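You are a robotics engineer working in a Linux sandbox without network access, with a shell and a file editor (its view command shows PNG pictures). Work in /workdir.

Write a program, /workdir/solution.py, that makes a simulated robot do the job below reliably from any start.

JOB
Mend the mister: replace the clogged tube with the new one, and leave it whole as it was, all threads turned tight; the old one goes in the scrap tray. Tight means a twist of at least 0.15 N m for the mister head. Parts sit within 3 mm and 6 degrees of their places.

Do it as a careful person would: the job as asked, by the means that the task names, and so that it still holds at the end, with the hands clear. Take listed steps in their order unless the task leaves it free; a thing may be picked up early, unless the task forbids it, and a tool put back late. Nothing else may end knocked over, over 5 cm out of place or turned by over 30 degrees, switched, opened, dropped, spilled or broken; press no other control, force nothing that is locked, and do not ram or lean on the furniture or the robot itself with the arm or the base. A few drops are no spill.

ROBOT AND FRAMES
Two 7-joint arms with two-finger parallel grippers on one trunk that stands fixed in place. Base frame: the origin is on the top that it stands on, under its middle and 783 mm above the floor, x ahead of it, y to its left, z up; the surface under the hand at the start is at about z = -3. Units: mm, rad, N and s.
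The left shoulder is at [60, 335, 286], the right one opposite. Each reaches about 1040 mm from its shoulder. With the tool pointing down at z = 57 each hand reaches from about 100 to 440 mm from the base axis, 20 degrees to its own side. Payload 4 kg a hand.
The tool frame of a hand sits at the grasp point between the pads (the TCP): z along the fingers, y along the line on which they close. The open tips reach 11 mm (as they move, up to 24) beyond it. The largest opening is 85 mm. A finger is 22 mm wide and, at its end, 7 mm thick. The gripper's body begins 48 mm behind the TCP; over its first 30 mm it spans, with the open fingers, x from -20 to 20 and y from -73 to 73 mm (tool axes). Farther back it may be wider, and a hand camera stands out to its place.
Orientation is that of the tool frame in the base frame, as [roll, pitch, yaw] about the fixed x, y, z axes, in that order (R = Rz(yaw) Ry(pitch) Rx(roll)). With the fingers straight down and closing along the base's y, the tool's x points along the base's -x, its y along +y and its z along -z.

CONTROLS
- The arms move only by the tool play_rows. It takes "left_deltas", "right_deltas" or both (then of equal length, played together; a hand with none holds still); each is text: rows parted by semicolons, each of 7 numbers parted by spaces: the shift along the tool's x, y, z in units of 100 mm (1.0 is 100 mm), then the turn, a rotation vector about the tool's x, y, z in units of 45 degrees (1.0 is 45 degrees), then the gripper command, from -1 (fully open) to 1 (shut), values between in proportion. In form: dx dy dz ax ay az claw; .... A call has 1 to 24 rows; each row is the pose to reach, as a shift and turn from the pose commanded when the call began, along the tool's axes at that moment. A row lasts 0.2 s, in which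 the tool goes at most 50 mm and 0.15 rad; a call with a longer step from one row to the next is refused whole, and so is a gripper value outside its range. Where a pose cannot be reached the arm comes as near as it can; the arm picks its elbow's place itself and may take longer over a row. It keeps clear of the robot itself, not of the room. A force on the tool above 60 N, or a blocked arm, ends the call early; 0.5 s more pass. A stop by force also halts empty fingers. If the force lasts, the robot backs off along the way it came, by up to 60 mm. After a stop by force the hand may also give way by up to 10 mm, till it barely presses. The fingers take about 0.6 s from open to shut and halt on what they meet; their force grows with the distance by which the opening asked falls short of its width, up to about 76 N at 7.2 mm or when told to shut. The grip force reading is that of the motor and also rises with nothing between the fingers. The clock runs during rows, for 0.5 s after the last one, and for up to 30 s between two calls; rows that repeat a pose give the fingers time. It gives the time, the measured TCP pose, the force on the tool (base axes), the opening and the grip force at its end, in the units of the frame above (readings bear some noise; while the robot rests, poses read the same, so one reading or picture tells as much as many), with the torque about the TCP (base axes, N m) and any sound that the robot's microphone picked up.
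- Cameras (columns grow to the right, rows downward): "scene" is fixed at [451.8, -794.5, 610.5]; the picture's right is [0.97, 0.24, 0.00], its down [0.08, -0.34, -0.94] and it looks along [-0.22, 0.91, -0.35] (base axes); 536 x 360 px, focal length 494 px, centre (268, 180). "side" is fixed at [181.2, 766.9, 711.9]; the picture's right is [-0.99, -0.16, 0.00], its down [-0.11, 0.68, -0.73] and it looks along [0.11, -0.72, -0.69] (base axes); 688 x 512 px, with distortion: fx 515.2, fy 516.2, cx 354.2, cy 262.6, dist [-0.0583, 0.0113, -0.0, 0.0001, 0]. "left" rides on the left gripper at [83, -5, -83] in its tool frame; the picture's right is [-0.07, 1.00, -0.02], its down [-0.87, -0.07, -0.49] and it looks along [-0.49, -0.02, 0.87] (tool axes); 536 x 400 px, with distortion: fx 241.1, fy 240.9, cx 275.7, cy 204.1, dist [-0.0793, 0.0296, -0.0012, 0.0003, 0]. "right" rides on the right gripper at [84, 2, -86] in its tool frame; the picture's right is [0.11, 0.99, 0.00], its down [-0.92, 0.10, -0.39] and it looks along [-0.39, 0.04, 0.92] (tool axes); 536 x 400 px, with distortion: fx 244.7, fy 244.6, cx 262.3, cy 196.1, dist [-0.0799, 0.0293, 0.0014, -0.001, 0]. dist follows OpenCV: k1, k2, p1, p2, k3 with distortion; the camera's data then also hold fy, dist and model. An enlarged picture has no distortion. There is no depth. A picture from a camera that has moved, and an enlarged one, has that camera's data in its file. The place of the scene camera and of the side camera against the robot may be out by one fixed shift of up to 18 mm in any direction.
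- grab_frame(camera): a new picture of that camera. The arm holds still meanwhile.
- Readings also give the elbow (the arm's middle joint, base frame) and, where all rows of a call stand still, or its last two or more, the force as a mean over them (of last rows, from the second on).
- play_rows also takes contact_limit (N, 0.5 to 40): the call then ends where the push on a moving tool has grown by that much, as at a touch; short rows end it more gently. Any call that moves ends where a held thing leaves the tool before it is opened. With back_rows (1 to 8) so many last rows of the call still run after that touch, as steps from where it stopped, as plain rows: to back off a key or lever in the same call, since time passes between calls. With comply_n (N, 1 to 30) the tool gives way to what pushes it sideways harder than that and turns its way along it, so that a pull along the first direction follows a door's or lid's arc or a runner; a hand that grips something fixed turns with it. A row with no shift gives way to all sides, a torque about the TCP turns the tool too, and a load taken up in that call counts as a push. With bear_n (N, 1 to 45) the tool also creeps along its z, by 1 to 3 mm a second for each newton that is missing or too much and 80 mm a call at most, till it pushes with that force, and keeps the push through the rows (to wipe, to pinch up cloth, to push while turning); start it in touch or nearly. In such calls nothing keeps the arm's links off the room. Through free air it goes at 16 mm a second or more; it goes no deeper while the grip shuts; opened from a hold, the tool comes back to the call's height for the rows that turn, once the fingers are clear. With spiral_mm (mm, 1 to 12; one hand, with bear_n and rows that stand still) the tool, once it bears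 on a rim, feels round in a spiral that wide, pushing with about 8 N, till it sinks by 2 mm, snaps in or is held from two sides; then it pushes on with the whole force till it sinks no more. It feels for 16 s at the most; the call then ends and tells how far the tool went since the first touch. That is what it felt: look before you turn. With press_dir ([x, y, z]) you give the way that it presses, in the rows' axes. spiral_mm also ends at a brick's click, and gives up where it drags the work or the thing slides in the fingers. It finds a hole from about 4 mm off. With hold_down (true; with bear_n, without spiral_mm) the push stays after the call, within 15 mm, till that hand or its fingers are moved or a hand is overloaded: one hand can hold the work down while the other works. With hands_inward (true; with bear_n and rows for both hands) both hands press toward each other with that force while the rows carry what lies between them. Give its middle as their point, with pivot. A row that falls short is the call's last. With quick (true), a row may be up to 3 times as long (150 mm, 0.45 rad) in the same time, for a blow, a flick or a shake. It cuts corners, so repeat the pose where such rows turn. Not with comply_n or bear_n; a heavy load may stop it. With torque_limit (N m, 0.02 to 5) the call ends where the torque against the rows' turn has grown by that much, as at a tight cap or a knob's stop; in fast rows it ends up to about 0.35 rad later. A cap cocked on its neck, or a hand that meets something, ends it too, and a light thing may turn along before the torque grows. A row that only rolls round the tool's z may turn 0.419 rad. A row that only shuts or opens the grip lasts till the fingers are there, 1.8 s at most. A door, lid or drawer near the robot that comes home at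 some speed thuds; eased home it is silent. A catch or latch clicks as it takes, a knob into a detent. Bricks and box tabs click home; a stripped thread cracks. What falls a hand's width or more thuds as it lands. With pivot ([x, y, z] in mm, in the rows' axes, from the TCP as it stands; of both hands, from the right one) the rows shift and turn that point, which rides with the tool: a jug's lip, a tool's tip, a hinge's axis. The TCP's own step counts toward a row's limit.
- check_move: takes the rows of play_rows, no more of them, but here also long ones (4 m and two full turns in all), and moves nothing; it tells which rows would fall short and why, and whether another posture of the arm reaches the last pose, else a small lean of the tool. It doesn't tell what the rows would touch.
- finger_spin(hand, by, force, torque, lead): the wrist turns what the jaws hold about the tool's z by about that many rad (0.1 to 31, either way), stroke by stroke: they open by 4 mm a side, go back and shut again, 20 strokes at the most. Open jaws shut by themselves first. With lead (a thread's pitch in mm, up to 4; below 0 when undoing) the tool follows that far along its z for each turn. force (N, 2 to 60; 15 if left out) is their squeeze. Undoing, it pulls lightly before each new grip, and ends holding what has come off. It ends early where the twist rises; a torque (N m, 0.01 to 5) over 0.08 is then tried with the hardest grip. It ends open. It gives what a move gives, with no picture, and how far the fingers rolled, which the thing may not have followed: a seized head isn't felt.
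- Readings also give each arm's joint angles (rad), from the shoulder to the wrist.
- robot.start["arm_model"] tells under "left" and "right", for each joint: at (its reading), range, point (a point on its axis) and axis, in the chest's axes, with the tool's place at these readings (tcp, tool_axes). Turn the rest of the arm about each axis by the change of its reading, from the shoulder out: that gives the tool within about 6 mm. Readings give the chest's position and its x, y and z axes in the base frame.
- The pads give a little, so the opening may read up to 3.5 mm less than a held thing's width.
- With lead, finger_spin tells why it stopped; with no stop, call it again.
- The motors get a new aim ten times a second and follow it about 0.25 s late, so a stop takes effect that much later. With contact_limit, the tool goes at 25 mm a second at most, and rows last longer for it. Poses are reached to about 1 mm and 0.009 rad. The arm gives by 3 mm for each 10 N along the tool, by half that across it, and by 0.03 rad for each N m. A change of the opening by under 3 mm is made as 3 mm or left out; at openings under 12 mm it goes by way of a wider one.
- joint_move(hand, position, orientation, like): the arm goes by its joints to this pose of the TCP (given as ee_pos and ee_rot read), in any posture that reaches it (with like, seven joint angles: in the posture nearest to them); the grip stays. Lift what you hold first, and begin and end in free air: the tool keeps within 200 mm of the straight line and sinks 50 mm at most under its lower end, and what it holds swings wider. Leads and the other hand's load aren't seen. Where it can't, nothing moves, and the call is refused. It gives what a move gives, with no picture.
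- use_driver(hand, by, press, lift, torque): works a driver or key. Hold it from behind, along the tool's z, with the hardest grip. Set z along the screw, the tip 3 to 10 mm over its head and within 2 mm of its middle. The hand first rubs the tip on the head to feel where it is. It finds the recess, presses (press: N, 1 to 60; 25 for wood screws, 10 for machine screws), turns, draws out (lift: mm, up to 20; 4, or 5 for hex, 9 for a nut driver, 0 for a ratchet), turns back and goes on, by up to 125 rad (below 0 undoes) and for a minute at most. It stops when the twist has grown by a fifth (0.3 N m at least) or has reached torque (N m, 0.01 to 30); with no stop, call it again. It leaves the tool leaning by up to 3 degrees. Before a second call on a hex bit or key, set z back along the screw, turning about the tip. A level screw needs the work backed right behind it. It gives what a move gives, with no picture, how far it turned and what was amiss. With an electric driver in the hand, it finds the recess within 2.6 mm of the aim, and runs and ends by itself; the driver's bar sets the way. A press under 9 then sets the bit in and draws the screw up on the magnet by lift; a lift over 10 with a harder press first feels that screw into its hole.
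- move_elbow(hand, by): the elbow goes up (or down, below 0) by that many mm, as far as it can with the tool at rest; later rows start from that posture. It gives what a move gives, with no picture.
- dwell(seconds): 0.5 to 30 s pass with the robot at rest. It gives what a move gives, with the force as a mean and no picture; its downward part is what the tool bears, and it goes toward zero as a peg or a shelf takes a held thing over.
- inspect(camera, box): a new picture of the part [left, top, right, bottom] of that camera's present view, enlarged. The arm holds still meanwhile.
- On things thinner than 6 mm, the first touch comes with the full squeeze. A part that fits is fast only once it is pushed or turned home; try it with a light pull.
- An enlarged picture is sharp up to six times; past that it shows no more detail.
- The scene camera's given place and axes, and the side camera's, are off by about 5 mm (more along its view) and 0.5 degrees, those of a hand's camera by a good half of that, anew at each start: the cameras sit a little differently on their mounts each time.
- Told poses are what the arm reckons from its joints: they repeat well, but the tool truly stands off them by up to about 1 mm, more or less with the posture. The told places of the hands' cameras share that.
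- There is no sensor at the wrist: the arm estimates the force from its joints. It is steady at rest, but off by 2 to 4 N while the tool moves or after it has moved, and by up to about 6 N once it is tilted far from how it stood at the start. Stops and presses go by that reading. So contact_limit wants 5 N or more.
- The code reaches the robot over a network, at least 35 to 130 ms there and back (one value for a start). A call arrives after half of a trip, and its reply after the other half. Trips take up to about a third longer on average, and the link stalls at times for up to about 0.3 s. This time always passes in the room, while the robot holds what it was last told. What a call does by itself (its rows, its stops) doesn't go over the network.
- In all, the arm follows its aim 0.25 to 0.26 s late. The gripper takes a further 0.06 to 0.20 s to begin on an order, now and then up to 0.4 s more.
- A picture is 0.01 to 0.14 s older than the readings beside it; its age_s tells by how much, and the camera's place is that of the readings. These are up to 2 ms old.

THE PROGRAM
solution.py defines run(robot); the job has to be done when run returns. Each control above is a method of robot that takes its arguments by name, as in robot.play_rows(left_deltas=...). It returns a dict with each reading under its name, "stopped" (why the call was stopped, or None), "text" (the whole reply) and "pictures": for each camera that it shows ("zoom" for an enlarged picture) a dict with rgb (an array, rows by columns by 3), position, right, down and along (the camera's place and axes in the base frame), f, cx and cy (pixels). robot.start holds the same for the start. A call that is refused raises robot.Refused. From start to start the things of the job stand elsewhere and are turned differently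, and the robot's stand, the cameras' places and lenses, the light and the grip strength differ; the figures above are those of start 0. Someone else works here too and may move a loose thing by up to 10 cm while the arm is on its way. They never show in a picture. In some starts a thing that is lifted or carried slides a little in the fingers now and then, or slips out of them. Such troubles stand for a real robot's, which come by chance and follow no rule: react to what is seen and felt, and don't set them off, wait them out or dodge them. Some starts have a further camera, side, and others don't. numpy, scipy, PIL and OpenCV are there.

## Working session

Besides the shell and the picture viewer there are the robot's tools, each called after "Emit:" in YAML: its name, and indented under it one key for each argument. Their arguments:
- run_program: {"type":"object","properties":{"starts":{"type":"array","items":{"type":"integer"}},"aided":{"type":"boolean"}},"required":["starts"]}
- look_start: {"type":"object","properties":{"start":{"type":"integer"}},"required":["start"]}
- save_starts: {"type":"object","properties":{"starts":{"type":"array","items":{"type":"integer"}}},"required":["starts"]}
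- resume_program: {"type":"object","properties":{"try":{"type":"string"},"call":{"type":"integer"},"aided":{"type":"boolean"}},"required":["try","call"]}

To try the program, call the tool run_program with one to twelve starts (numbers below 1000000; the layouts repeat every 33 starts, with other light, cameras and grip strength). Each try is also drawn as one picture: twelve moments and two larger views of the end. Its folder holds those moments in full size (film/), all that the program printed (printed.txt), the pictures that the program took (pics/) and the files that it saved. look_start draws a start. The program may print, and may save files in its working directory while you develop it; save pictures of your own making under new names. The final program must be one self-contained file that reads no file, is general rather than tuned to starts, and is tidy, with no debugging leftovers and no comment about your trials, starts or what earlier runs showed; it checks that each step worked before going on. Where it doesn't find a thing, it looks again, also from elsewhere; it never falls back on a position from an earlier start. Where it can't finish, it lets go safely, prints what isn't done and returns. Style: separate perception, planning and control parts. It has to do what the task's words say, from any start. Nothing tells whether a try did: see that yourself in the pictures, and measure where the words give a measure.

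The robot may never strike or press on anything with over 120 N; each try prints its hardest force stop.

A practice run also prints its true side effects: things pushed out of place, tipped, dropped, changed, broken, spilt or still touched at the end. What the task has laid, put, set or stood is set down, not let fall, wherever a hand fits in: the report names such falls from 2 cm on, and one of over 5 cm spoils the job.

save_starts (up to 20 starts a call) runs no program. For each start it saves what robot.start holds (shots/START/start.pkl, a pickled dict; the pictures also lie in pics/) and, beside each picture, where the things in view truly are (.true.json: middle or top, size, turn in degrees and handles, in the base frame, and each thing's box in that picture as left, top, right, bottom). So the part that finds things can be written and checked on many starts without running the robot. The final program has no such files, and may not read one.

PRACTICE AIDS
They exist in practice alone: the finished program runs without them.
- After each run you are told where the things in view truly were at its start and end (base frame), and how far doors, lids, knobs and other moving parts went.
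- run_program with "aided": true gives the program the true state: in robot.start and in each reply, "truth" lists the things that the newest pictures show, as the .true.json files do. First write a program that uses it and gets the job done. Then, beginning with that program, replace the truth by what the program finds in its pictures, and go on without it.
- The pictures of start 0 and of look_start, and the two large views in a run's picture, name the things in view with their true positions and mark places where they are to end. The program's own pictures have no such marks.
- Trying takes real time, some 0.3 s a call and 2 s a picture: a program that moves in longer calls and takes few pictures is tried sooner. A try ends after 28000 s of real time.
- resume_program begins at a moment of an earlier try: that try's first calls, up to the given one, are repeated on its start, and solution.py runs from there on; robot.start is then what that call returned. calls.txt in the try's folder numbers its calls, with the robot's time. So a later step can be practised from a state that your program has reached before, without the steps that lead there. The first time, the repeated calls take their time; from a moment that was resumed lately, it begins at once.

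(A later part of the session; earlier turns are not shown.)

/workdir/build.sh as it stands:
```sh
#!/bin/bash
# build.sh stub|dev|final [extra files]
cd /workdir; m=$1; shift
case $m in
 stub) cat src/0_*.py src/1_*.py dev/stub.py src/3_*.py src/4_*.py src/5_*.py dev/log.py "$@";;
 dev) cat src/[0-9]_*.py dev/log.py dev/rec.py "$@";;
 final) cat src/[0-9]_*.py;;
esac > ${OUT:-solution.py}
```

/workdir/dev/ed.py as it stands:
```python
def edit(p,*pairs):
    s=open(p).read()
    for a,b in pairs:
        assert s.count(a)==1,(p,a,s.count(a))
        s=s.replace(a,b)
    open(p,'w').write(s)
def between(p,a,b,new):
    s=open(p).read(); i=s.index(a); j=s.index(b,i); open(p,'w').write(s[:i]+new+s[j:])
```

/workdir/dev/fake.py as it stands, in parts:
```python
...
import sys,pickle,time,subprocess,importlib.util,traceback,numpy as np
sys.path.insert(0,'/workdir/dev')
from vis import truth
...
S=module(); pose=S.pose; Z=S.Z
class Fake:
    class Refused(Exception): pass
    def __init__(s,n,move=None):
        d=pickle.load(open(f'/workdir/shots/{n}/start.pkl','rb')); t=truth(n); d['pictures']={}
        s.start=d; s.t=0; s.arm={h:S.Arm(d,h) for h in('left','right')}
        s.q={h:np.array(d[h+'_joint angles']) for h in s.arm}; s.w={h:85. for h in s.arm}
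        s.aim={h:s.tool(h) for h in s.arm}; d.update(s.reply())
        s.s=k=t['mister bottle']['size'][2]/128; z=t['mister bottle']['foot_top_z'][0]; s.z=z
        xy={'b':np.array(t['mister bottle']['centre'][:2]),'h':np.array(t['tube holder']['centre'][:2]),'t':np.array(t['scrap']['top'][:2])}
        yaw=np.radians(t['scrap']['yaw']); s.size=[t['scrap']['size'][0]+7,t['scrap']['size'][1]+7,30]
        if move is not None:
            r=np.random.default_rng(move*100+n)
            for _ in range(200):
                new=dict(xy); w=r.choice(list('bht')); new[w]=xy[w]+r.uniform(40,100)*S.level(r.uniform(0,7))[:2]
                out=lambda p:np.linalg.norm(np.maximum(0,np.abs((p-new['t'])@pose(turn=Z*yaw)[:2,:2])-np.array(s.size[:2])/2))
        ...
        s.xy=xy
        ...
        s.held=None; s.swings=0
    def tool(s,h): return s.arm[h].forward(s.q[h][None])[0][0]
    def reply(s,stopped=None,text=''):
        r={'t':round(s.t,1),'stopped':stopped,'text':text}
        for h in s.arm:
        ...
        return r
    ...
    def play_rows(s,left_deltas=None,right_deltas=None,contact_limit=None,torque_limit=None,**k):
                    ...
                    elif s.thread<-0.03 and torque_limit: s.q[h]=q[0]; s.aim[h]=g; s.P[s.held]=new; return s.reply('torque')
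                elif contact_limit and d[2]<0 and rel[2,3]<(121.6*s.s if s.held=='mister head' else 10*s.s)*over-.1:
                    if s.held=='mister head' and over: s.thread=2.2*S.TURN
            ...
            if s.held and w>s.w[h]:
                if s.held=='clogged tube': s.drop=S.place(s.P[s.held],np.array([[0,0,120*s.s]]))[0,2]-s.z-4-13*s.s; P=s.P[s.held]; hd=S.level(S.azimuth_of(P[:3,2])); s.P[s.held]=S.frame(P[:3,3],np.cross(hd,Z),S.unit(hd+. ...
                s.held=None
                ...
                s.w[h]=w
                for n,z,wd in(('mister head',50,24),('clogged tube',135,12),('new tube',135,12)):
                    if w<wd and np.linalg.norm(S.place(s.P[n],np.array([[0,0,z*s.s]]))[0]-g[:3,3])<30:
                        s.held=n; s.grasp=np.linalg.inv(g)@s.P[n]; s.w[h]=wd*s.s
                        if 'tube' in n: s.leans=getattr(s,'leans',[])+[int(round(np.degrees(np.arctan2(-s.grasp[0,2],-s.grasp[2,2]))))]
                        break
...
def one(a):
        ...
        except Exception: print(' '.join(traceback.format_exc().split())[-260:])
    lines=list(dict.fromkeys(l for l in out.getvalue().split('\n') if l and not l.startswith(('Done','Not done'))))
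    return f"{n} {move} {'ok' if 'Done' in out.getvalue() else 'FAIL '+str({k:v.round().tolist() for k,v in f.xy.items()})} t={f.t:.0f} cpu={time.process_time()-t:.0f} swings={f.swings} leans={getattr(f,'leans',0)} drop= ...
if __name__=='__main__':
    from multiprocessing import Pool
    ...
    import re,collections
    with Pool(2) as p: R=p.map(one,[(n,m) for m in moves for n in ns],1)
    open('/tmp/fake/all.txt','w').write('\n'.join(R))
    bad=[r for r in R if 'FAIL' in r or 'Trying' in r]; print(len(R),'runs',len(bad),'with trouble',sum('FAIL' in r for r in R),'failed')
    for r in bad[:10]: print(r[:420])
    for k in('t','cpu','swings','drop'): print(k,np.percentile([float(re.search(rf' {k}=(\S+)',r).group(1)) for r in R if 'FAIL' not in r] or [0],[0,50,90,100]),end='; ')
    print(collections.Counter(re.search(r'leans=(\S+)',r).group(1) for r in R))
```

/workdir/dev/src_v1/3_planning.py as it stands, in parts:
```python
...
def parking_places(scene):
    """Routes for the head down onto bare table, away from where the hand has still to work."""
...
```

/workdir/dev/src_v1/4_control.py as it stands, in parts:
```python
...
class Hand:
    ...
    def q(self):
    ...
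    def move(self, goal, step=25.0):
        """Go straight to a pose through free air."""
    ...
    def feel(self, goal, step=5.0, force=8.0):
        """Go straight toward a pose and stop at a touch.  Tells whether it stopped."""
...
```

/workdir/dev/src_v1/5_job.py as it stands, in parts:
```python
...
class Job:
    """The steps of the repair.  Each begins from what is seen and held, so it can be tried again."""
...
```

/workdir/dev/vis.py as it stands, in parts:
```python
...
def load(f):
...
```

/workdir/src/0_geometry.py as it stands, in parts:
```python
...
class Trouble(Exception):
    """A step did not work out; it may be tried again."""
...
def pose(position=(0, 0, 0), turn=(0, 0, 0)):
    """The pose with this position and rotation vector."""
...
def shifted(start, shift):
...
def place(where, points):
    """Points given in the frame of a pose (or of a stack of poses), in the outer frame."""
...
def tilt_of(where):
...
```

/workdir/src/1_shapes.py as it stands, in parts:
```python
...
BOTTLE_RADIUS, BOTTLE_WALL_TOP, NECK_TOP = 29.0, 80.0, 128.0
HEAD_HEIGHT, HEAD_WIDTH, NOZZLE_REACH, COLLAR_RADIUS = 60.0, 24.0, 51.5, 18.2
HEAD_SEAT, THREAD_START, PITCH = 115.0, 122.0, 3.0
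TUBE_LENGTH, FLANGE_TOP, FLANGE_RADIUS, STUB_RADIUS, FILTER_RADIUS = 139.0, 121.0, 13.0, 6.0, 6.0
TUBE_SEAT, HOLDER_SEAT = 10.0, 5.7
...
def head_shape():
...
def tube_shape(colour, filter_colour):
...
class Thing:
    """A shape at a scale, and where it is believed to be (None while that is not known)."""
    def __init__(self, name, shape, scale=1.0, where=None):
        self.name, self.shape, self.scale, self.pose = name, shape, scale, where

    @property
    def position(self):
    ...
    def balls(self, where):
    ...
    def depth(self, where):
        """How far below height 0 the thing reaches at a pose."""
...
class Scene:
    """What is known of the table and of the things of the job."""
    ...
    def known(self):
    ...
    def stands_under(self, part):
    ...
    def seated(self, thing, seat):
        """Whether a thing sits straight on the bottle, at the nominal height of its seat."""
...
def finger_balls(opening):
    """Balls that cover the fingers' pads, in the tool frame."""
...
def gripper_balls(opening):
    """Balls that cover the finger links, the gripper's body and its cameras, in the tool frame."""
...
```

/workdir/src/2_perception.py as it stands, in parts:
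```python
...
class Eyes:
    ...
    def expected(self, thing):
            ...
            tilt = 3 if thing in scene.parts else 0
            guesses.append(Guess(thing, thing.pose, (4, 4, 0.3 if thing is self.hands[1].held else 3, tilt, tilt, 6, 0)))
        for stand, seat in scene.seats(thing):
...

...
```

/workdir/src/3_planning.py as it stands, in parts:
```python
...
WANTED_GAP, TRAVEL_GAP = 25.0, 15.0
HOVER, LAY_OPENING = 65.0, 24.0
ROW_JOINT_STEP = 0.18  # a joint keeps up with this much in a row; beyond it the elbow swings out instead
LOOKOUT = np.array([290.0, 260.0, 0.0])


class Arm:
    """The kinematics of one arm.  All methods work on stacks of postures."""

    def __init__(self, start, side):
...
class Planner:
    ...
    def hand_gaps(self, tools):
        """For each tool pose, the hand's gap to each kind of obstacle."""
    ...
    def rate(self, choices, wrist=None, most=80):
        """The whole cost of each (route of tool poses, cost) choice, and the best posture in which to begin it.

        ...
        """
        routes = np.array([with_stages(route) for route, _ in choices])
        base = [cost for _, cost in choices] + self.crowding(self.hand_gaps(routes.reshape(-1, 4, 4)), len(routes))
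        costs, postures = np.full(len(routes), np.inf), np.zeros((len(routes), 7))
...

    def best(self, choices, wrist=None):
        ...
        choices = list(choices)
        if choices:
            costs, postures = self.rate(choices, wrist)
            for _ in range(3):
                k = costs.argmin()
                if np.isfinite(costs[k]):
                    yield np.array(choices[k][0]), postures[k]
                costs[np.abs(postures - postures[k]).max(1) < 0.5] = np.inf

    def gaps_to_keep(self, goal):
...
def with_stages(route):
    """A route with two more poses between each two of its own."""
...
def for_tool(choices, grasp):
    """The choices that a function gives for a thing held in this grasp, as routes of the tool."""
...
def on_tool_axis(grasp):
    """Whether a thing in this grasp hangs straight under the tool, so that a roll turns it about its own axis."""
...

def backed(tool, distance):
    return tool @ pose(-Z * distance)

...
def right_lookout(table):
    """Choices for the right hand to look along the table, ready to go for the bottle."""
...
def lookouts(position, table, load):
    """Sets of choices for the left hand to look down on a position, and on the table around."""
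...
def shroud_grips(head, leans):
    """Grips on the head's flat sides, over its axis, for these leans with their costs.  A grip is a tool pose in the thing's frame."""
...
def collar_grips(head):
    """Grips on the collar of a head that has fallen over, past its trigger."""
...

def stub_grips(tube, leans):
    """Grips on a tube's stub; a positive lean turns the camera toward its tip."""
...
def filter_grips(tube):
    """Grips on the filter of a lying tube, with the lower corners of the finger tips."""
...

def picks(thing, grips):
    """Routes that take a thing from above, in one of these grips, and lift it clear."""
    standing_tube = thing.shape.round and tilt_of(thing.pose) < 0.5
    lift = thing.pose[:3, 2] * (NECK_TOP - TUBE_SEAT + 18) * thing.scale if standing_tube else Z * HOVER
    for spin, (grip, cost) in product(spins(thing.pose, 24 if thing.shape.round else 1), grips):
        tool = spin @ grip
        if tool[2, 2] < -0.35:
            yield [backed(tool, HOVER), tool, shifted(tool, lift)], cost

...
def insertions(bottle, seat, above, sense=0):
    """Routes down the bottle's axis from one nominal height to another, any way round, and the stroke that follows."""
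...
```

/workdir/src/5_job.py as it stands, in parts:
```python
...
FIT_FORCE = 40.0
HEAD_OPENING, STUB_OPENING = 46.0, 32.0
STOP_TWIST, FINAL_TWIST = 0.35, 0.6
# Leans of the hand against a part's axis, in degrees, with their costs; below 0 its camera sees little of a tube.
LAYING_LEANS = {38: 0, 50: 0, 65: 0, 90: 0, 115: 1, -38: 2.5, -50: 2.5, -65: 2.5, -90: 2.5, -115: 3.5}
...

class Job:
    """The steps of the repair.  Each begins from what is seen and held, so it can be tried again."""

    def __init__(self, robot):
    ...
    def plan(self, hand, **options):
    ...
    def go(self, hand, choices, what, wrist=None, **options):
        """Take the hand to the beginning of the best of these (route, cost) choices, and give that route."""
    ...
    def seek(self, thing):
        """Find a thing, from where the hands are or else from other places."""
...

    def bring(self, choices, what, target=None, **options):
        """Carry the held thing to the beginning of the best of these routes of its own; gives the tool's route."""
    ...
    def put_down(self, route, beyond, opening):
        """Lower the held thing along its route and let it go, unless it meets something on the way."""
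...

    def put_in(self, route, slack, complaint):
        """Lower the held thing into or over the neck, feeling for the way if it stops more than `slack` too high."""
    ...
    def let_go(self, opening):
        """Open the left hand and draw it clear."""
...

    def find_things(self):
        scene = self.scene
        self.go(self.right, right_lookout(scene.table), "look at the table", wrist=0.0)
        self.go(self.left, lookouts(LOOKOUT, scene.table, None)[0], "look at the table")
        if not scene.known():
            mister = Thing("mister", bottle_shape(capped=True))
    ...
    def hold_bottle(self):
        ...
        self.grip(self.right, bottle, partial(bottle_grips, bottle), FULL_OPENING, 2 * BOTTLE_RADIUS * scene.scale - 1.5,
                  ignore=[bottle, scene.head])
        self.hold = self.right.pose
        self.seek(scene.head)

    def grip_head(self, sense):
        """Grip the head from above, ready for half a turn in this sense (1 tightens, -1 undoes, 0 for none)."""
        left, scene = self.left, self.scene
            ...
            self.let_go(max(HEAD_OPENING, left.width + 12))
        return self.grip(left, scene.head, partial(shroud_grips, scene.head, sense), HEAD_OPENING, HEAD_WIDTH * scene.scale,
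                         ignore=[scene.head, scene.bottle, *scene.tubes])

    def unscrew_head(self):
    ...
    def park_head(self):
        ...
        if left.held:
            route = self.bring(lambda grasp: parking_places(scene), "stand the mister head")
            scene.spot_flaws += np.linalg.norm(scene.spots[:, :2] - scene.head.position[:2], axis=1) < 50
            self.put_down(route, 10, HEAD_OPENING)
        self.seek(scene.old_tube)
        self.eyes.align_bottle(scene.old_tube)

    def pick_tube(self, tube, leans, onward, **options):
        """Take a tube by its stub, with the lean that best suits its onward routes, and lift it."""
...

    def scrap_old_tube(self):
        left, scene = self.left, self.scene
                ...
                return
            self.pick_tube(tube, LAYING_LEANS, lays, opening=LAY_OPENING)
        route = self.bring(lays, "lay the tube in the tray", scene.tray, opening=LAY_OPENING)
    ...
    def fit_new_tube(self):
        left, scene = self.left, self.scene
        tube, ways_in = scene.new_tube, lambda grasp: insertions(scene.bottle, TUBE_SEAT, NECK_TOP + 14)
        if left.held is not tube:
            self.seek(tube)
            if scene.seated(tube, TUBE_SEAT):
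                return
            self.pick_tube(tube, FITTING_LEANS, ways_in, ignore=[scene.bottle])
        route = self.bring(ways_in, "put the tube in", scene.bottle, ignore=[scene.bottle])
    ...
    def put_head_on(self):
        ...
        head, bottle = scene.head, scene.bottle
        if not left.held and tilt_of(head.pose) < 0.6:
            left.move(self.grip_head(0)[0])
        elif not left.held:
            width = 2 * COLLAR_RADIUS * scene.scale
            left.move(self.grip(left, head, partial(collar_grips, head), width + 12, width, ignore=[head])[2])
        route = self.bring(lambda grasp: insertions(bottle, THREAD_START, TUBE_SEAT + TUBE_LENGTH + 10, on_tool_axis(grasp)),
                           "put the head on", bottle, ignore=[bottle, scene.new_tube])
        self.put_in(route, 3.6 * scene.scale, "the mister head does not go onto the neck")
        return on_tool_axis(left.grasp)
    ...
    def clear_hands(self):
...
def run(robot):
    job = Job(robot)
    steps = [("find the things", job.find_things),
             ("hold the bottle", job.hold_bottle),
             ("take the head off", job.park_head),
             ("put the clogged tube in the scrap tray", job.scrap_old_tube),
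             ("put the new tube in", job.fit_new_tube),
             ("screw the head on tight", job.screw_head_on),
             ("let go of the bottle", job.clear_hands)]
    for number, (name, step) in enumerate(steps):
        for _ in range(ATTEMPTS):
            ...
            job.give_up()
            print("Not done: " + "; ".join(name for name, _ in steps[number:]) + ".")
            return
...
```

```bash
cd /workdir && python - <<'E'
import sys; sys.path.insert(0,'dev')
from ed import *
edit('src/1_shapes.py',('''        self.name, self.shape, self.scale, self.pose = name, shape, scale, where
''','''        self.name, self.shape, self.scale, self.pose = name, shape, scale, where
        self.height_doubt = 3.0
'''))
edit('src/2_perception.py',('(4, 4, 0.3 if thing is self.hands[1].held else 3, tilt, tilt, 6, 0)','(4, 4, thing.height_doubt, tilt, tilt, 6, 0)'))
edit('src/3_planning.py',
('''        routes = np.array([with_stages(route) for route, _ in choices])
''','''        if not choices:
            return np.array([np.inf]), self.q[None]
        routes = np.array([with_stages(route) for route, _ in choices])
'''),
('''        if choices:
            costs, postures = self.rate(choices, wrist)
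            for _ in range(3):
                k = costs.argmin()
                if np.isfinite(costs[k]):
                    yield np.array(choices[k][0]), postures[k]
                costs[np.abs(postures - postures[k]).max(1) < 0.5] = np.inf
''','''        costs, postures = self.rate(choices, wrist)
        for _ in range(3):
            k = costs.argmin()
            if np.isfinite(costs[k]):
                yield np.array(choices[k][0]), postures[k]
            costs[np.abs(postures - postures[k]).max(1) < 0.5] = np.inf
'''),
('''        if tool[2, 2] < -0.35:
            yield [backed(tool, HOVER), tool, shifted''','''        if np.isfinite(cost) and tool[2, 2] < -0.35:
            yield [backed(tool, HOVER), tool, shifted'''),
('''def stub_grips(tube, leans):''','''def head_grips(head):
    return shroud_grips(head, HEAD_LEANS) if stands(head) else collar_grips(head)


def stub_grips(tube, leans):'''),
('''    standing_tube = thing.shape.round and tilt_of(thing.pose) < 0.5
    lift = thing.pose[:3, 2] * (NECK_TOP - TUBE_SEAT + 18) * thing.scale if standing_tube else Z * HOVER
''','''    drawn_out = thing.pose[:3, 2] * (NECK_TOP - TUBE_SEAT + 18) * thing.scale
    lift = drawn_out if thing.shape.round and stands(thing) else Z * HOVER
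'''),
('''def picks(thing, grips):''','''def rescue_grips(part):
    """All grips on a fallen part."""
    return [*stub_grips(part, {0: 0, **LAYING_LEANS}), *filter_grips(part)] if part.shape.round else head_grips(part)


def grip_sizes(part):
    """The opening with which to come to a part, and its width between the fingers."""
    if part.shape.round:
        return STUB_OPENING, 2 * STUB_RADIUS * part.scale
    return HEAD_OPENING, (HEAD_WIDTH if stands(part) else 2 * COLLAR_RADIUS) * part.scale


def picks(thing, grips):'''),
('''def backed(tool, distance):''','''def stands(thing):
    return tilt_of(thing.pose) < 0.55


def backed(tool, distance):'''),
('HOVER, LAY_OPENING = 65.0, 24.0\n','HOVER = 65.0\nHEAD_OPENING, STUB_OPENING, LAY_OPENING = 48.0, 32.0, 24.0\n'),
('''LOOKOUT = np.array([290.0, 260.0, 0.0])
''','''LOOKOUT = np.array([290.0, 260.0, 0.0])
# Leans of the hand against a part's axis, in degrees, with their costs; below 0 its camera sees little of a tube.
LAYING_LEANS = {38: 0, 50: 0, 65: 0, 90: 0, 115: 1, -38: 2.5, -50: 2.5, -65: 2.5, -90: 2.5, -115: 3.5}
FITTING_LEANS = {0: 0, 20: 0.5, 40: 1.5, 65: 3, 90: 4.5, -20: 4, -40: 5, -65: 6}
HEAD_LEANS = {0: 0, 25: 6, -25: 6, 45: 7, -45: 7}
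'''))
between('src/5_job.py','HEAD_OPENING, STUB_OPENING =','STOP_TWIST,','')
between('src/5_job.py','# Leans of the hand','\n\nclass Job','')
between('src/5_job.py','    def pick_tube','    def scrap_old_tube','')
edit('src/5_job.py',
('''    def bring(self, choices''','''    def pick(self, part, grips, onward, **options):
        """Take a part in the grip that best suits its onward routes, and lift it."""
        left, rated = self.left, []
        for grip, cost in grips:
            if any(picks(part, [(grip, cost)])):
                grasp = np.linalg.inv(grip)
                costs, _ = self.plan(left, load=(part, grasp), **options).rate(for_tool(onward, grasp))
                rated.append((grip, cost + costs.min()))
        opening, width = grip_sizes(part)
        route = self.grip(left, part, partial(picks, part, rated), opening, width, ignore=[part, *self.scene.stands_under(part)])
        if left.feel(shifted(route[1], 16 * Z), step=2, force=FIT_FORCE) or left.feel(route[2], force=12):
            left.feel(route[1])
            self.let_go(opening)
            raise Trouble(f"the {part.name} is caught")

    def bring(self, choices'''),
('''    def put_in(self, route''','''    def put_aside(self):
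        """Put the held thing down in the open."""
        left, scene = self.left, self.scene
        route = self.bring(partial(open_places, scene, left.held), f"put the {left.held.name} down")
        scene.spot_flaws += np.linalg.norm(scene.spots[:, :2] - left.held.position[:2], axis=1) < 50
        self.put_down(route, 10, grip_sizes(left.held)[0])

    def put_in(self, route'''),
('''    def find_things(self):
        scene = self.scene
        self.go(self.right, right_lookout(scene.table), "look at the table", wrist=0.0)
        self.go(self.left, lookouts(LOOKOUT, scene.table, None)[0], "look at the table")
''','''    def attempt(self, step, part):
        """Try a step once.  If its part has fallen out of reach, the next try begins by fetching that."""
        if self.stray:
            self.fetch_stray()
        if part and not self.right.held:
            self.hold_bottle()
        try:
            step()
        except OutOfReach:
            if part and not self.left.held and not self.scene.stands_under(part):
                self.stray = part
            raise

    def stand_back(self):
        self.clear_hands()
        self.go(self.right, right_lookout(self.scene.table), "look at the table", wrist=0.0)
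        self.go(self.left, lookouts(LOOKOUT, self.scene.table, None)[0], "look at the table")

    def fetch_stray(self):
        """With the right hand out of the way, move the fallen part into the open."""
        part, scene = self.stray, self.scene
        if not self.left.held:
            self.stand_back()
            self.seek(part)
            if not scene.stands_under(part):
                self.pick(part, rescue_grips(part), partial(open_places, scene, part))
        if self.left.held:
            self.put_aside()
        self.stray = None
        self.stand_back()

    def find_things(self):
        scene = self.scene
        self.stand_back()
'''),
('''                  ignore=[bottle, scene.head])
        self.hold = self.right.pose
        self.seek(scene.head)
''','''                  ignore=[bottle, *self.eyes.riders(bottle)])
        self.hold, bottle.height_doubt = self.right.pose, 0.3
'''),
('(1 tightens, -1 undoes, 0 for none)','(1 tightens, -1 undoes)'),
('''        return self.grip(left, scene.head, partial(shroud_grips, scene.head, sense), HEAD_OPENING, HEAD_WIDTH * scene.scale,
                         ignore=[scene.head, scene.bottle, *scene.tubes])
''','''        self.grip(left, scene.head, partial(head_strokes, scene.head, sense), *grip_sizes(scene.head),
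                  ignore=[scene.head, scene.bottle, *scene.tubes])
'''),
('''            route = self.bring(lambda grasp: parking_places(scene), "stand the mister head")
            scene.spot_flaws += np.linalg.norm(scene.spots[:, :2] - scene.head.position[:2], axis=1) < 50
            self.put_down(route, 10, HEAD_OPENING)
''','''            self.put_aside()
'''),
('self.pick_tube(tube, LAYING_LEANS, lays','self.pick(tube, stub_grips(tube, LAYING_LEANS), lays'),
('''            if scene.seated(tube, TUBE_SEAT):
                return
            self.pick_tube(tube, FITTING_LEANS,''','''            self.pick(tube, stub_grips(tube, FITTING_LEANS),'''),
('''        if not left.held and tilt_of(head.pose) < 0.6:
            left.move(self.grip_head(0)[0])
        elif not left.held:
            width = 2 * COLLAR_RADIUS * scene.scale
            left.move(self.grip(left, head, partial(collar_grips, head), width + 12, width, ignore=[head])[2])
        route = self.bring(lambda grasp: insertions(bottle, THREAD_START, TUBE_SEAT + TUBE_LENGTH + 10, on_tool_axis(grasp)),
                           "put the head on", bottle, ignore=[bottle, scene.new_tube])
''','''        ways_on, ignore = partial(head_insertions, bottle), [bottle, scene.new_tube]
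        if not left.held:
            self.pick(head, head_grips(head), ways_on, ignore=ignore)
        route = self.bring(ways_on, "put the head on", bottle, ignore=ignore)
'''),
('lambda grasp: insertions(scene.bottle, TUBE_SEAT, NECK_TOP + 14)','partial(tube_insertions, scene.bottle)'),
('''    steps = [("find the things", job.find_things),
             ("hold the bottle", job.hold_bottle),
             ("take the head off", job.park_head),
             ("put the clogged tube in the scrap tray", job.scrap_old_tube),
             ("put the new tube in", job.fit_new_tube),
             ("screw the head on tight", job.screw_head_on),
             ("let go of the bottle", job.clear_hands)]
    for number, (name, step) in enumerate(steps):''','''    head, old_tube, new_tube = job.scene.parts
    steps = [("find the things", job.find_things, None),
             ("take the head off", job.park_head, head),
             ("put the clogged tube in the scrap tray", job.scrap_old_tube, old_tube),
             ("put the new tube in", job.fit_new_tube, new_tube),
             ("screw the head on tight", job.screw_head_on, head),
             ("let go of the bottle", job.clear_hands, None)]
    for number, (name, step, part) in enumerate(steps):'''),
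('''                step()
                break''','''                job.attempt(step, part)
                break'''),
('for name, _ in steps[number:]','for name, *_ in steps[number:]'))
s=open('src/3_planning.py').read()
s=s.rstrip('\n')+'''


def tube_insertions(bottle, grasp):
    return insertions(bottle, TUBE_SEAT, NECK_TOP + 14)


def head_insertions(bottle, grasp):
    return insertions(bottle, THREAD_START, TUBE_SEAT + TUBE_LENGTH + 10, on_tool_axis(grasp))

'''
open('src/3_planning.py','w').write(s)
# ---- stand-in
s=open('dev/stub.py').read()
s+='''
    def riders(self, stand): return [p for p in self.scene.parts if stand in self.scene.stands_under(p)]
'''
open('dev/stub.py','w').write(s)
edit('dev/fake.py',
("        if move is not None:\n","        s.lose=None; s.note=''\n        if isinstance(move,str): s.lose={'h':'mister head','o':'clogged tube','n':'new tube'}[move[0]]; s.rng=np.random.default_rng(int(move[1:])*100+n); move=None\n        if move is not None:\n"),
("    def tool(s,h)","""    def fall(s):
        if not(s.held and s.held==s.lose): return
        r=s.rng; home=s.xy['h' if s.held=='new tube' else 'b']; now=s.P[s.held][:2,3]
        if np.linalg.norm(now-home)<60: return
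        sc=S.Scene(); sc.scale=s.s; sc.tray.scale=np.array(s.size)/S.TRAY_SIZE; T=dict(zip(s.P,(sc.bottle,sc.holder,sc.tray,sc.head,sc.old_tube,sc.new_tube))); th=T[s.held]
        rb=np.vstack([S.gripper_balls(s.w['right']),S.finger_balls(s.w['right'])]); rb[:,:3]=S.place(s.tool('right'),rb[:,:3])
        tb=sc.tray.balls(s.P['scrap tray'])
        O=np.vstack([t.balls(s.P[n]) for n,t in T.items() if t is not th]+[rb,s.arm['left'].column,tb-(0,0,20,0)])
        turns=th.shape.rests+th.shape.perches; turn=turns[r.choice([0,1,2,3] if len(turns)>2 else [0,0,0,1])]
        while 1:
            rest=pose(turn=Z*r.uniform(0,7))@turn@pose(-Z*th.shape.corners[:,2].max()/2)
            P=S.shifted(rest,(*(home+(now-home)*r.uniform(0,1.3)+r.normal(0,45,2)),s.z+th.depth(rest))); b=th.balls(P)
            if (S.cdist(b[:,:3],O[:,:3])-O[:,3]-b[:,3:]).min()>0: break
        s.note=f'tilt {np.degrees(S.tilt_of(P)):.0f} at {b[:,:2].mean(0).round()}'; s.fell=P; s.P[s.held]=P; s.held=s.lose=None; s.w['left']=0.
    def tool(s,h)"""),
("        r={'t':round","        if hasattr(s,'held'): s.fall()\n        r={'t':round"),
("if s.held=='clogged tube': s.drop","if s.held=='clogged tube' and S.tilt_of(s.P[s.held])>1: s.drop"),
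("('new tube',135,12)):","('new tube',135,12),('mister head',11,36),('clogged tube',7,12),('new tube',7,12)):"),
("-g[:3,3])<30:","-(g@pose(Z*16))[:3,3])<17:"),
("        r=np.random.default_rng(move*100+n)\n","        r=np.random.default_rng(move*100+n)\n"),
("""drop={getattr(f,'drop',-1):.0f} \"""","""drop={getattr(f,'drop',-1):.0f} {f.note} \""""),
("    for r in bad[:10]: print(r[:420])","    for r in sorted(bad,key=lambda r:'FAIL' not in r)[:int(os.environ.get('N',10))]: print(r[:420])"),
("if 'tube' in n: s.leans","if 1: s.leans"),
("re.search(r'leans=(\\S+)',r)","re.search(r'leans=(.*?) drop',r)"))
E
cp -r src /tmp/src_new; time python dev/fake.py "range(33)"; cp /tmp/fake/all.txt /tmp/all_new.txt
```

```text
33 runs 0 with trouble 0 failed
t [346. 370. 384. 391.]; cpu [10. 13. 14. 15.]; swings [12.  18.  20.8 24. ]; drop [10. 17. 24. 30.]; Counter({'[0, 0, 0, 0, 0, 38, 0, 0, 0, 0, 0, 0]': 14, '[0, 0, 0, 0, 0, 50, 0, 0, 0, 0, 0, 0]': 9, '[0, 0, 0, 0, 0, 38, 20, 0, 0, 0, 0, 0]': 6, '[0, 0, 0, 0, 0, 50, 20, 0, 0, 0, 0, 0]': 2, '[0, 0, 0, 0, 0, 65, 20, 0, 0, 0, 0, 0]': 2})
real	3m37.177s
user	6m54.950s
sys	0m2.929s
```

```bash
cd /workdir && time N=8 python dev/fake.py "range(0,33,2)" "['o1','n1','h1']" | cut -c1-420 | grep -v Counter; cp /tmp/fake/all.txt /tmp/all_drop.txt; grep -c "no room" /tmp/all_drop.txt
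```

```text
Still running in the background as job /tmp/bash_jobs.1000/7a5de22bd289 (pid 6074)./tmp/sol_6076.py:1062: UserWarning: Gimbal lock detected. Setting third angle to zero since it is not possible to uniquely determine all angles.
  hand.travel(way, planner.as_rows(way, route))
/tmp/sol_6076.py:885: UserWarning: Gimbal lock detected. Setting third angle to zero since it is not possible to uniquely determine all angles.
  reply = getattr(self.robot, control)(**arguments)
/tmp/sol_6076.py:1062: UserWarning: Gimbal lock detected. Setting third angle to zero since it is not possible to uniquely determine all angles.
  hand.travel(way, planner.as_rows(way, route))
/tmp/sol_6076.py:885: UserWarning: Gimbal lock detected. Setting third angle to zero since it is not possible to uniquely determine all angles.
  reply = getattr(self.robot, control)(**arguments)
```

```bash
cat /tmp/bash_jobs.1000/7a5de22bd289/stdout | head -40; grep -v slipped /tmp/all_drop.txt | cut -c1-150 | sort | uniq -c | sort -rn | head
```

```text
51 runs 51 with trouble 15 failed
2 o1 FAIL {'b': [312.0, 206.0], 'h': [275.0, 397.0], 't': [202.0, 367.0]} t=198 cpu=67 swings=13 leans=[0, 0, 0, 0, 0, 38] drop=-1 tilt 87 at [234. 486.] Trying to put the clogged tube in the scrap tray: the clogged tube slipped out of the fingers.
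    Trying to put the clogged tube in the scrap tray: there is no room to grip the clogged tube.
4 o1 FAIL {'b': [279.0, 337.0], 'h': [334.0, 535.0], 't': [239.0, 546.0]} t=424 cpu=99 swings=30 leans=[0, 0, 0, 0, 0, 50, -120, 38, 38, 38] drop=-9 tilt 87 at [121. 428.] Trying to put the clogged tube in the scrap tray: the clogged tube slipped out of the fingers.
    Trying to put the clogged tube in the scrap tray: there is no room to grip the clogged tube.
16 o1 FAIL {'b': [366.0, 131.0], 'h': [348.0, 202.0], 't': [237.0, 279.0]} t=198 cpu=128 swings=9 leans=[0, 0, 0, 0, 0, 38] drop=-1 tilt 87 at [133. 402.] Trying to put the clogged tube in the scrap tray: the clogged tube slipped out of the fingers.
    Trying to put the clogged tube in the scrap tray: there is no room to grip the clogged tube.
28 o1 FAIL {'b': [323.0, 138.0], 'h': [256.0, 344.0], 't': [181.0, 291.0]} t=195 cpu=58 swings=7 leans=[0, 0, 0, 0, 0, 38] drop=-1 tilt 87 at [227. 395.] Trying to put the clogged tube in the scrap tray: the clogged tube slipped out of the fingers.
    Trying to put the clogged tube in the scrap tray: there is no room to grip the clogged tube.
30 o1 FAIL {'b': [293.0, 136.0], 'h': [383.0, 268.0], 't': [295.0, 324.0]} t=212 cpu=48 swings=14 leans=[0, 0, 0, 0, 0, 50, 120] drop=-7 tilt 87 at [204. 473.] Trying to put the clogged tube in the scrap tray: the clogged tube slipped out of the fingers.
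    Trying to put the clogged tube in the scrap tray: there is no room to grip the clogged tube.
    Trying to put the clogged tube in the scrap tray: there is no ro
8 n1 FAIL {'b': [213.0, 90.0], 'h': [316.0, 243.0], 't': [188.0, 308.0]} t=398 cpu=82 swings=15 leans=[0, 0, 0, 0, 0, 38, 0, 115, 115, 115, 115] drop=16 tilt 87 at [321. 331.] Trying to put the new tube in: the new tube slipped out of the fingers.
    Trying to put the new tube in: there is no room to grip the new tube.
10 n1 FAIL {'b': [258.0, 158.0], 'h': [283.0, 332.0], 't': [183.0, 311.0]} t=450 cpu=79 swings=30 leans=[0, 0, 0, 0, 0, 38, 20, -60, 90, 90, 90] drop=16 tilt 87 at [336. 410.] Trying to put the new tube in: the new tube slipped out of the fingers.
    Trying to put the new tube in: there is no room to grip the new tube.
28 n1 FAIL {'b': [323.0, 138.0], 'h': [256.0, 344.0], 't': [181.0, 291.0]} t=427 cpu=88 swings=14 leans=[0, 0, 0, 0, 0, 38, 20, 90, 90, 90, 90] drop=16 tilt 87 at [320. 289.] Trying to put the new tube in: the new tube slipped out of the fingers.
    Trying to put the new tube in: there is no room to grip the new tube.
25
      8     Trying to screw the head on tight: there is no room to grip the mister head.
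      8     Trying to put the new tube in: there is no room to grip the new tube.
      7     Trying to put the clogged tube in the scrap tray: there is no room to grip the clogged tube.
      1     Trying to screw the head on tight: there is no room to put the head on.
      1     Trying to screw the head on tight: the left arm was stopped (out of reach).
      1     Trying to put the clogged tube in the scrap tray: there is no room to put the clogged tube down.
```

```bash
cd /workdir && cat > dev/feas.py <<'E'
import sys; sys.path.insert(0,'/workdir/dev')
from fake import *
import io,contextlib
np.set_printoptions(precision=1,suppress=True,linewidth=220)
def job_at(n):
    os.makedirs('/tmp/fake/x',exist_ok=True); os.chdir('/tmp/fake/x')
    f=Fake(n); j=S.Job(f); j.find_things(); j.hold_bottle(); j.scene.head.pose=None; j.scene.old_tube.pose=None; f.w['left']=12; j.link.readings=f.reply(); return f,j
def onward(j,part,grip,ways,**o):
    g=np.linalg.inv(grip); return j.plan(j.left,load=(part,g),**o).rate(S.for_tool(ways,g))[0].min()
def row(n):
    f,j=job_at(n); sc=j.scene; t=sc.new_tube
    L=[20,30,40,50,65,90,-20,-30,-40,-50,-65,-90]
    a=[onward(j,t,g,S.partial(S.tube_insertions,sc.bottle),ignore=[sc.bottle]) for g,c in S.stub_grips(t,dict.fromkeys(L,0))]
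    t.pose=None
    G=[g for g,c in S.collar_grips(sc.head)][:8]
    b=[onward(j,sc.head,g,S.partial(S.head_insertions,sc.bottle),ignore=[sc.bottle],opening=36) for g in G]
    return f'{n:2d} {sc.bottle.position[:2].round()} '+' '.join('%3.0f'%v for v in a)+' | '+' '.join('%3.0f'%v for v in b)
if __name__=='__main__':
    from multiprocessing import Pool
    with Pool(2) as p: print('\n'.join(p.map(row,range(0,33,2))))
E
time python dev/feas.py
```

```text
 0 [310. 132.]   0   0   1   1   1   7   1   1   1   1   1   5 |   1   1   2   2   4   8 inf inf
 2 [312. 206.]   0   1   1   1   2 inf   1   1   1   1   3 inf |   2   1 inf inf inf inf inf inf
 4 [279. 337.]   0   1   1   1   1   2   1   1   1   1   2   3 |   1   1   2   1   3 inf inf inf
 6 [260. 351.]   0   1   1   1   3   4   1   1   1   1   4   5 |   2   1   5   4   3   6 inf inf
 8 [213.  90.]   1   1   1   1   1   5   1   1   1   1   1   2 |   2   1   2   4   5 inf inf inf
10 [258. 158.]   0   0   1   1   1 inf   1   1   1   1   3 inf |   3   1  10  10   9 inf inf inf
12 [340. 203.]   1   1   1   1   1 inf   1   1   1   1   2 inf |   1   1   7   6 inf inf inf inf
14 [323.  -6.]   1   1   1   1   1   7   1   1   1   1   1   4 |   1   1   2   4   9 inf inf inf
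16 [366. 131.]   0   1   1   1   3 inf   0   1   1   1   4 inf |   3   2   8   7 inf inf inf inf
18 [290. 220.]   0   1   1   1   1 inf   1   1   1   1   2 inf |   2   1   8   9 inf inf inf inf
20 [256.   4.]   1   1   1   1   1   5   1   1   1   1   1   2 |   2   2   2   4   3 inf inf inf
22 [204. 414.]   1   1   1   1   1   7   2   1   1   2   3   3 |   2   1   2   2   2 inf inf inf
24 [269. 129.]   1   1   1   1   1 inf   1   1   1   1   2 inf |   2   1   5   3   5   8 inf inf
26 [295.  83.]   1   1   1   1   1   2   1   1   1   1   1   3 |   1   1   2   1   2   5 inf inf
28 [323. 138.]   1   1   1   1   2 inf   1   1   1   1   2 inf |   2   1 inf inf inf inf inf inf
30 [293. 136.]   1   1   1   1   1 inf   1   1   1   1   1   3 |   1   1   1   4   2   9 inf inf
32 [242. 122.]   1   1   1   1   1   4   1   1   1   1   2   6 |   2   1   5   4   5 inf inf inf
real	0m15.472s
user	0m28.230s
sys	0m0.378s
```

```bash
cd /workdir && python - <<'E'
import sys; sys.path.insert(0,'dev')
from ed import *
edit('dev/fake.py',
("rel[2,3]<(121.6*s.s if s.held=='mister head' else 10*s.s)*over-.1:","(rel[2,3]<(121.6*s.s if s.held=='mister head' else 10*s.s)-.1 if over else S.Thing('',SH[s.held=='mister head'],s.s).depth(rel)>.1):"),
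("class Fake:","SH=[S.tube_shape('brown','brown'),S.head_shape()]\nimport warnings; warnings.simplefilter('ignore')\nclass Fake:"),
("    lines=list(dict","    pickle.dump(dict(P=f.P,s=f.s,size=f.size,fell=getattr(f,'fell',None),z=f.z),open('end.pkl','wb'))\n    lines=list(dict"),
("R=p.map(one,[(n,m) for m in moves for n in ns],1)","R=p.map(one,[(n,m) if isinstance(n,int) else n for m in moves for n in ns],1)"),
("    print(collections.Counter","    if len(sys.argv)<3 and not bad: print(collections.Counter"),
("lines=list(dict.fromkeys(l for l in","lines=list(dict.fromkeys('Trying:'+l.split(':')[-1] for l in"),
("if l and not l.startswith(('Done','Not done'))","if l and 'slipped' not in l and not l.startswith(('Done','Not done'))"),
("+'\\n    '.join(lines)","+' '.join(lines)"))
E
F=$(grep FAIL /tmp/all_drop.txt | awk '{printf "(%s,\"%s\"),",$1,$2}'); echo $F; time N=20 timeout 560 python dev/fake.py "[$F]" | sed 's/there is //g; s/0, 0, 0, 0, 0,//' | cut -c1-330
```

```text
(2,"o1"),(4,"o1"),(16,"o1"),(28,"o1"),(30,"o1"),(8,"n1"),(10,"n1"),(28,"n1"),(0,"h1"),(2,"h1"),(8,"h1"),(10,"h1"),(22,"h1"),(30,"h1"),(32,"h1"),
15 runs 15 with trouble 15 failed
2 o1 FAIL {'b': [312.0, 206.0], 'h': [275.0, 397.0], 't': [202.0, 367.0]} t=198 cpu=50 swings=13 leans=[ 38] drop=-1 tilt 87 at [234. 486.] Trying: no room to grip the clogged tube.
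4 o1 FAIL {'b': [279.0, 337.0], 'h': [334.0, 535.0], 't': [239.0, 546.0]} t=420 cpu=61 swings=32 leans=[ 50, -120, 38, 38, 38] drop=-4 tilt 87 at [121. 428.] Trying: no room to grip the clogged tube.
16 o1 FAIL {'b': [366.0, 131.0], 'h': [348.0, 202.0], 't': [237.0, 279.0]} t=198 cpu=85 swings=9 leans=[ 38] drop=-1 tilt 87 at [133. 402.] Trying: no room to grip the clogged tube.
28 o1 FAIL {'b': [323.0, 138.0], 'h': [256.0, 344.0], 't': [181.0, 291.0]} t=195 cpu=51 swings=7 leans=[ 38] drop=-1 tilt 87 at [227. 395.] Trying: no room to grip the clogged tube.
30 o1 FAIL {'b': [293.0, 136.0], 'h': [383.0, 268.0], 't': [295.0, 324.0]} t=211 cpu=39 swings=14 leans=[ 50, 120] drop=-2 tilt 87 at [204. 473.] Trying: no room to grip the clogged tube. Trying: no room to put the clogged tube down.
8 n1 FAIL {'b': [213.0, 90.0], 'h': [316.0, 243.0], 't': [188.0, 308.0]} t=394 cpu=63 swings=15 leans=[ 38, 0, 115, 115, 115, 115] drop=16 tilt 87 at [321. 331.] Trying: no room to grip the new tube.
10 n1 FAIL {'b': [258.0, 158.0], 'h': [283.0, 332.0], 't': [183.0, 311.0]} t=446 cpu=59 swings=30 leans=[ 38, 20, -60, 90, 90, 90] drop=16 tilt 87 at [336. 410.] Trying: no room to grip the new tube.
28 n1 FAIL {'b': [323.0, 138.0], 'h': [256.0, 344.0], 't': [181.0, 291.0]} t=422 cpu=68 swings=14 leans=[ 38, 20, 90, 90, 90, 90] drop=16 tilt 87 at [320. 289.] Trying: no room to grip the new tube.
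0 h1 FAIL {'b': [310.0, 132.0], 'h': [378.0, 268.0], 't': [297.0, 335.0]} t=239 cpu=42 swings=11 leans=[ 50, 0] drop=18 tilt 180 at [437. 144.] Trying: no room to grip the mister head.
2 h1 FAIL {'b': [312.0, 206.0], 'h': [275.0, 397.0], 't': [202.0, 367.0]} t=243 cpu=58 swings=15 leans=[ 38, 0] drop=11 tilt 98 at [320. 275.] Trying: no room to grip the mister head.
8 h1 FAIL {'b': [213.0, 90.0], 'h': [316.0, 243.0], 't': [188.0, 308.0]} t=238 cpu=46 swings=12 leans=[ 38, 0] drop=16 tilt 0 at [170. 102.] Trying: no room to grip the mister head.
10 h1 FAIL {'b': [258.0, 158.0], 'h': [283.0, 332.0], 't': [183.0, 311.0]} t=257 cpu=6 swings=13 leans=[ 38, 20, 80] drop=16 tilt 98 at [337. 249.] Trying: no room to grip the mister head.
22 h1 FAIL {'b': [204.0, 414.0], 'h': [223.0, 558.0], 't': [113.0, 582.0]} t=250 cpu=33 swings=14 leans=[ 65, 20] drop=16 tilt 180 at [292. 402.] Trying: no room to grip the mister head.
30 h1 FAIL {'b': [293.0, 136.0], 'h': [383.0, 268.0], 't': [295.0, 324.0]} t=342 cpu=57 swings=15 leans=[ 50, 0, 125, 110, 110, 110, 110] drop=18 tilt 98 at [368. 172.] Trying: no room to grip the mister head. Trying: the mister head is caught.
32 h1 FAIL {'b': [242.0, 122.0], 'h': [300.0, 283.0], 't': [206.0, 281.0]} t=238 cpu=31 swings=13 leans=[ 50, 0] drop=23 tilt 180 at [310. 199.] Trying: no room to grip the mister head.
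t [0. 0. 0. 0.]; cpu [0. 0. 0. 0.]; swings [0. 0. 0. 0.]; drop [0. 0. 0. 0.]; 
real	6m21.134s
user	12m21.452s
sys	0m6.440s
```

```bash
cd /workdir && cat > dev/why.py <<'E'
from feas import *
K=['floor','rightC','leftC','far','other','mast']
def why(n,m,when='end',rescue=False):
    e=pickle.load(open(f'/tmp/fake/{n}_{m}/end.pkl','rb')); f,j=job_at(n); sc=j.scene
    for t in sc.parts: t.pose=e['P'][t.name]
    part={'h':sc.head,'o':sc.old_tube,'n':sc.new_tube}[m[0]]
    if when=='fell': part.pose=e['fell']
    if rescue: j.stand_back()
    grips=list(S.rescue_grips(part) if rescue or part is sc.head else S.stub_grips(part,S.FITTING_LEANS if part is sc.new_tube else S.LAYING_LEANS))
    P=j.plan(j.left,opening=S.grip_sizes(part)[0],ignore=[part]); names=K+[t.name[-6:] for t in sc.known() if t is not part]
    print('==',n,m,when,'at',part.position.round(),'axis',part.pose[:3,2].round(2),'leftC',j.room.left_corner.round()); out=[]
    for g,c in grips:
        ch=list(S.picks(part,[(g,c)]))
        if not ch: continue
        R=np.array([S.with_stages(r) for r,_ in ch]); G=P.hand_gaps(R.reshape(-1,4,4)).reshape(len(R),-1,len(names)).min(1); k=G.min(1).argmax()
        out.append('%d:%s%.0f/%.0f'%(np.degrees(np.arccos(-g[2,2])),names[G[k].argmin()],G[k].min(),P.rate(ch)[0].min()))
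    print('  ',' '.join(out))
if __name__=='__main__':
    for a in eval(sys.argv[1]): why(*a)
E
cd dev && python why.py "[(8,'n1'),(10,'n1'),(4,'o1'),(2,'o1','fell',1),(16,'o1','fell',1),(28,'o1','fell',1)]+[(n,'h1','fell',1) for n in (0,2,8,22,30,32)]+[(30,'h1')]"; tail -3 /tmp/fake/10_h1/log.txt | cut -c1-250; grep "^10 h1" /tmp/fake/all.txt
```

```text
== 8 n1 end at [391. 135.   1.] axis [-1.   0.   0.1] leftC [170. 436.]
   19:bottle-24/inf 40:bottle-15/inf 65:bottle-15/inf 90:holder6/inf 19:floor-56/inf 40:bottle-15/inf 65:bottle-15/inf
== 10 n1 end at [280. 218.   4.] axis [ 0.7 -0.7  0.1] leftC [170. 431.]
   19:rightC-54/inf 40:rightC-6/inf 65:other-2/inf 90:floor7/9 19:rightC-67/inf 40:rightC-35/inf 65:other-2/inf
== 4 o1 end at [175. 409.  -1.] axis [-0.  -1.   0.1] leftC [170. 673.]
   38:other4/12 50:mast2/inf 65:other-9/inf 90:other-15/inf 115:other-17/inf 38:floor-13/inf 50:other4/inf 65:other5/inf 90:other-15/inf 115:other-17/inf
== 2 o1 fell at [273. 433.   5.] axis [-0.6  0.8  0.1] leftC [170. 493.]
   38:leftC-37/inf 50:leftC-35/inf 65:leftC-37/inf 90:leftC-43/inf 115:leftC-46/inf 38:leftC-37/inf 50:leftC-35/inf 65:leftC-37/inf 90:leftC-40/inf 115:leftC-46/inf 59:leftC-8/inf 90:w tube-14/inf 119:far-19/inf 59:mast-11/inf 90:w tube-19/inf 119:holder-26/inf
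== 16 o1 fell at [143. 472.  -1.] axis [-0.1 -1.   0.1] leftC [170. 401.]
   38:mast-12/inf 50:mast-11/inf 65:mast-10/inf 90:leftC-23/inf 115:leftC-27/inf 38:floor-16/inf 50:mast-11/inf 65:mast-10/inf 90:mast-8/inf 115:mast-35/inf 59:mast-22/inf 90:floor1/inf 119:leftC0/17 59:leftC-44/inf 90:mast-5/inf 119:leftC0/17
== 28 o1 fell at [212. 335.  -1.] axis [0.2 1.  0.1] leftC [170. 419.]
   38:leftC-93/inf 50:leftC-85/inf 65:leftC-77/inf 90:leftC-60/inf 115:leftC-48/inf 38:leftC-126/inf 50:leftC-100/inf 65:leftC-77/inf 90:leftC-60/inf 115:leftC-50/inf 59:mast-29/inf 90:holder-27/inf 119:holder-5/inf 59:leftC-42/inf 90:holder-27/inf 119:holder-10/inf
== 0 h1 fell at [450. 166.  61.] axis [-0.  0. -1.] leftC [170. 463.]
   125:holder-6/inf 125:holder-6/inf 140:holder8/inf 140:holder13/inf 125:floor4/inf 125:leftC6/inf 140:holder26/1 140:holder26/1 125:far-93/inf 125:far-93/inf 140:far-40/inf 140:far-40/inf
== 2 h1 fell at [361. 275.  19.] axis [-0.8  0.6 -0.1] leftC [170. 493.]
   65:holder2/inf 65:bottle6/inf 80:bottle-1/inf 80:bottle-1/inf 95:bottle-7/inf 95:bottle-7/inf 110:bottle-7/inf 110:bottle-7/inf 125:bottle-5/inf 125:bottle-5/inf 140:far-6/inf 140:far-6/inf
== 8 h1 fell at [177. 123.  -5.] axis [0. 0. 1.] leftC [170. 436.]
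   0:bottle-20/inf 25:bottle-11/inf 25:bottle-29/inf 45:bottle-10/inf 45:bottle-30/inf 0:bottle-20/inf 25:bottle-29/inf 25:bottle-11/inf 45:bottle-30/inf 45:bottle-10/inf
== 22 h1 fell at [285. 382.  53.] axis [ 0. -0. -1.] leftC [113. 705.]
   125:far-108/inf 125:far-108/inf 140:far-49/inf 140:far-49/inf 125:floor-2/inf 125:bottle15/inf 140:bottle10/inf 140:bottle10/inf 125:w tube-30/inf 125:w tube-30/inf 140:w tube-33/inf 140:w tube-33/inf
== 30 h1 fell at [366. 130.  12.] axis [-0.5  0.8 -0.1] leftC [170. 453.]
   65:bottle-37/inf 65:bottle-37/inf 80:bottle-37/inf 80:bottle-37/inf 95:bottle-21/inf 95:bottle-21/inf 110:bottle-8/inf 110:bottle-8/inf 125:bottle2/6 125:bottle2/5 140:bottle4/7 140:rightC2/14
== 32 h1 fell at [291. 213.  54.] axis [-0. -0. -1.] leftC [170. 400.]
   125:bottle-38/inf 125:bottle-38/inf 140:w tube-25/inf 140:w tube-25/inf 125:mast-59/inf 125:mast-59/inf 140:mast-49/inf 140:mast-49/inf 125:leftC-87/inf 125:leftC-87/inf 140:leftC-37/inf 140:leftC-37/inf
== 30 h1 end at [422. 114.   2.] axis [-0.7  0.7 -0.1] leftC [170. 453.]
   65:other-12/inf 65:other-12/inf 80:other-14/inf 80:other-14/inf 95:other-4/inf 95:other-4/inf 110:other9/4 110:other9/4 125:floor8/3 125:floor8/3 140:floor7/7 140:floor-7/inf
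147 t 254.4 play_ move<let_go<grip_head<screw_head_on [3] L [285.8, 185.8, 168.0] F 0 Mz 0 0 w 48.0 q [0.1, 1.0, 0.4, 1.9, -0.7, 1.9, 0.1]  ['']
150 t 255.6 play_ set_opening<release<clear_hands<give_up [3] R [259.0, 152.1, 68.7] F 0 Mz 0 0 w 85.0 q [0.6, 1.1, -0.1, 2.2, 1.1, -1.3, 0.2]  ['']
151 t 257.4 play_ move<clear_hands<give_up<one [6] R [270.3, 88.1, 76.7] F 0 Mz 0 0 w 85.0 q [0.4, 1.1, 0.0, 2.3, 1.2, -1.4, 0.3]  ['']
10 h1 FAIL {'b': [258.0, 158.0], 'h': [283.0, 332.0], 't': [183.0, 311.0]} t=257 cpu=6 swings=13 leans=[0, 0, 0, 0, 0, 38, 20, 80] drop=16 tilt 98 at [337. 249.] Trying: there is no room to grip the mister head.
```

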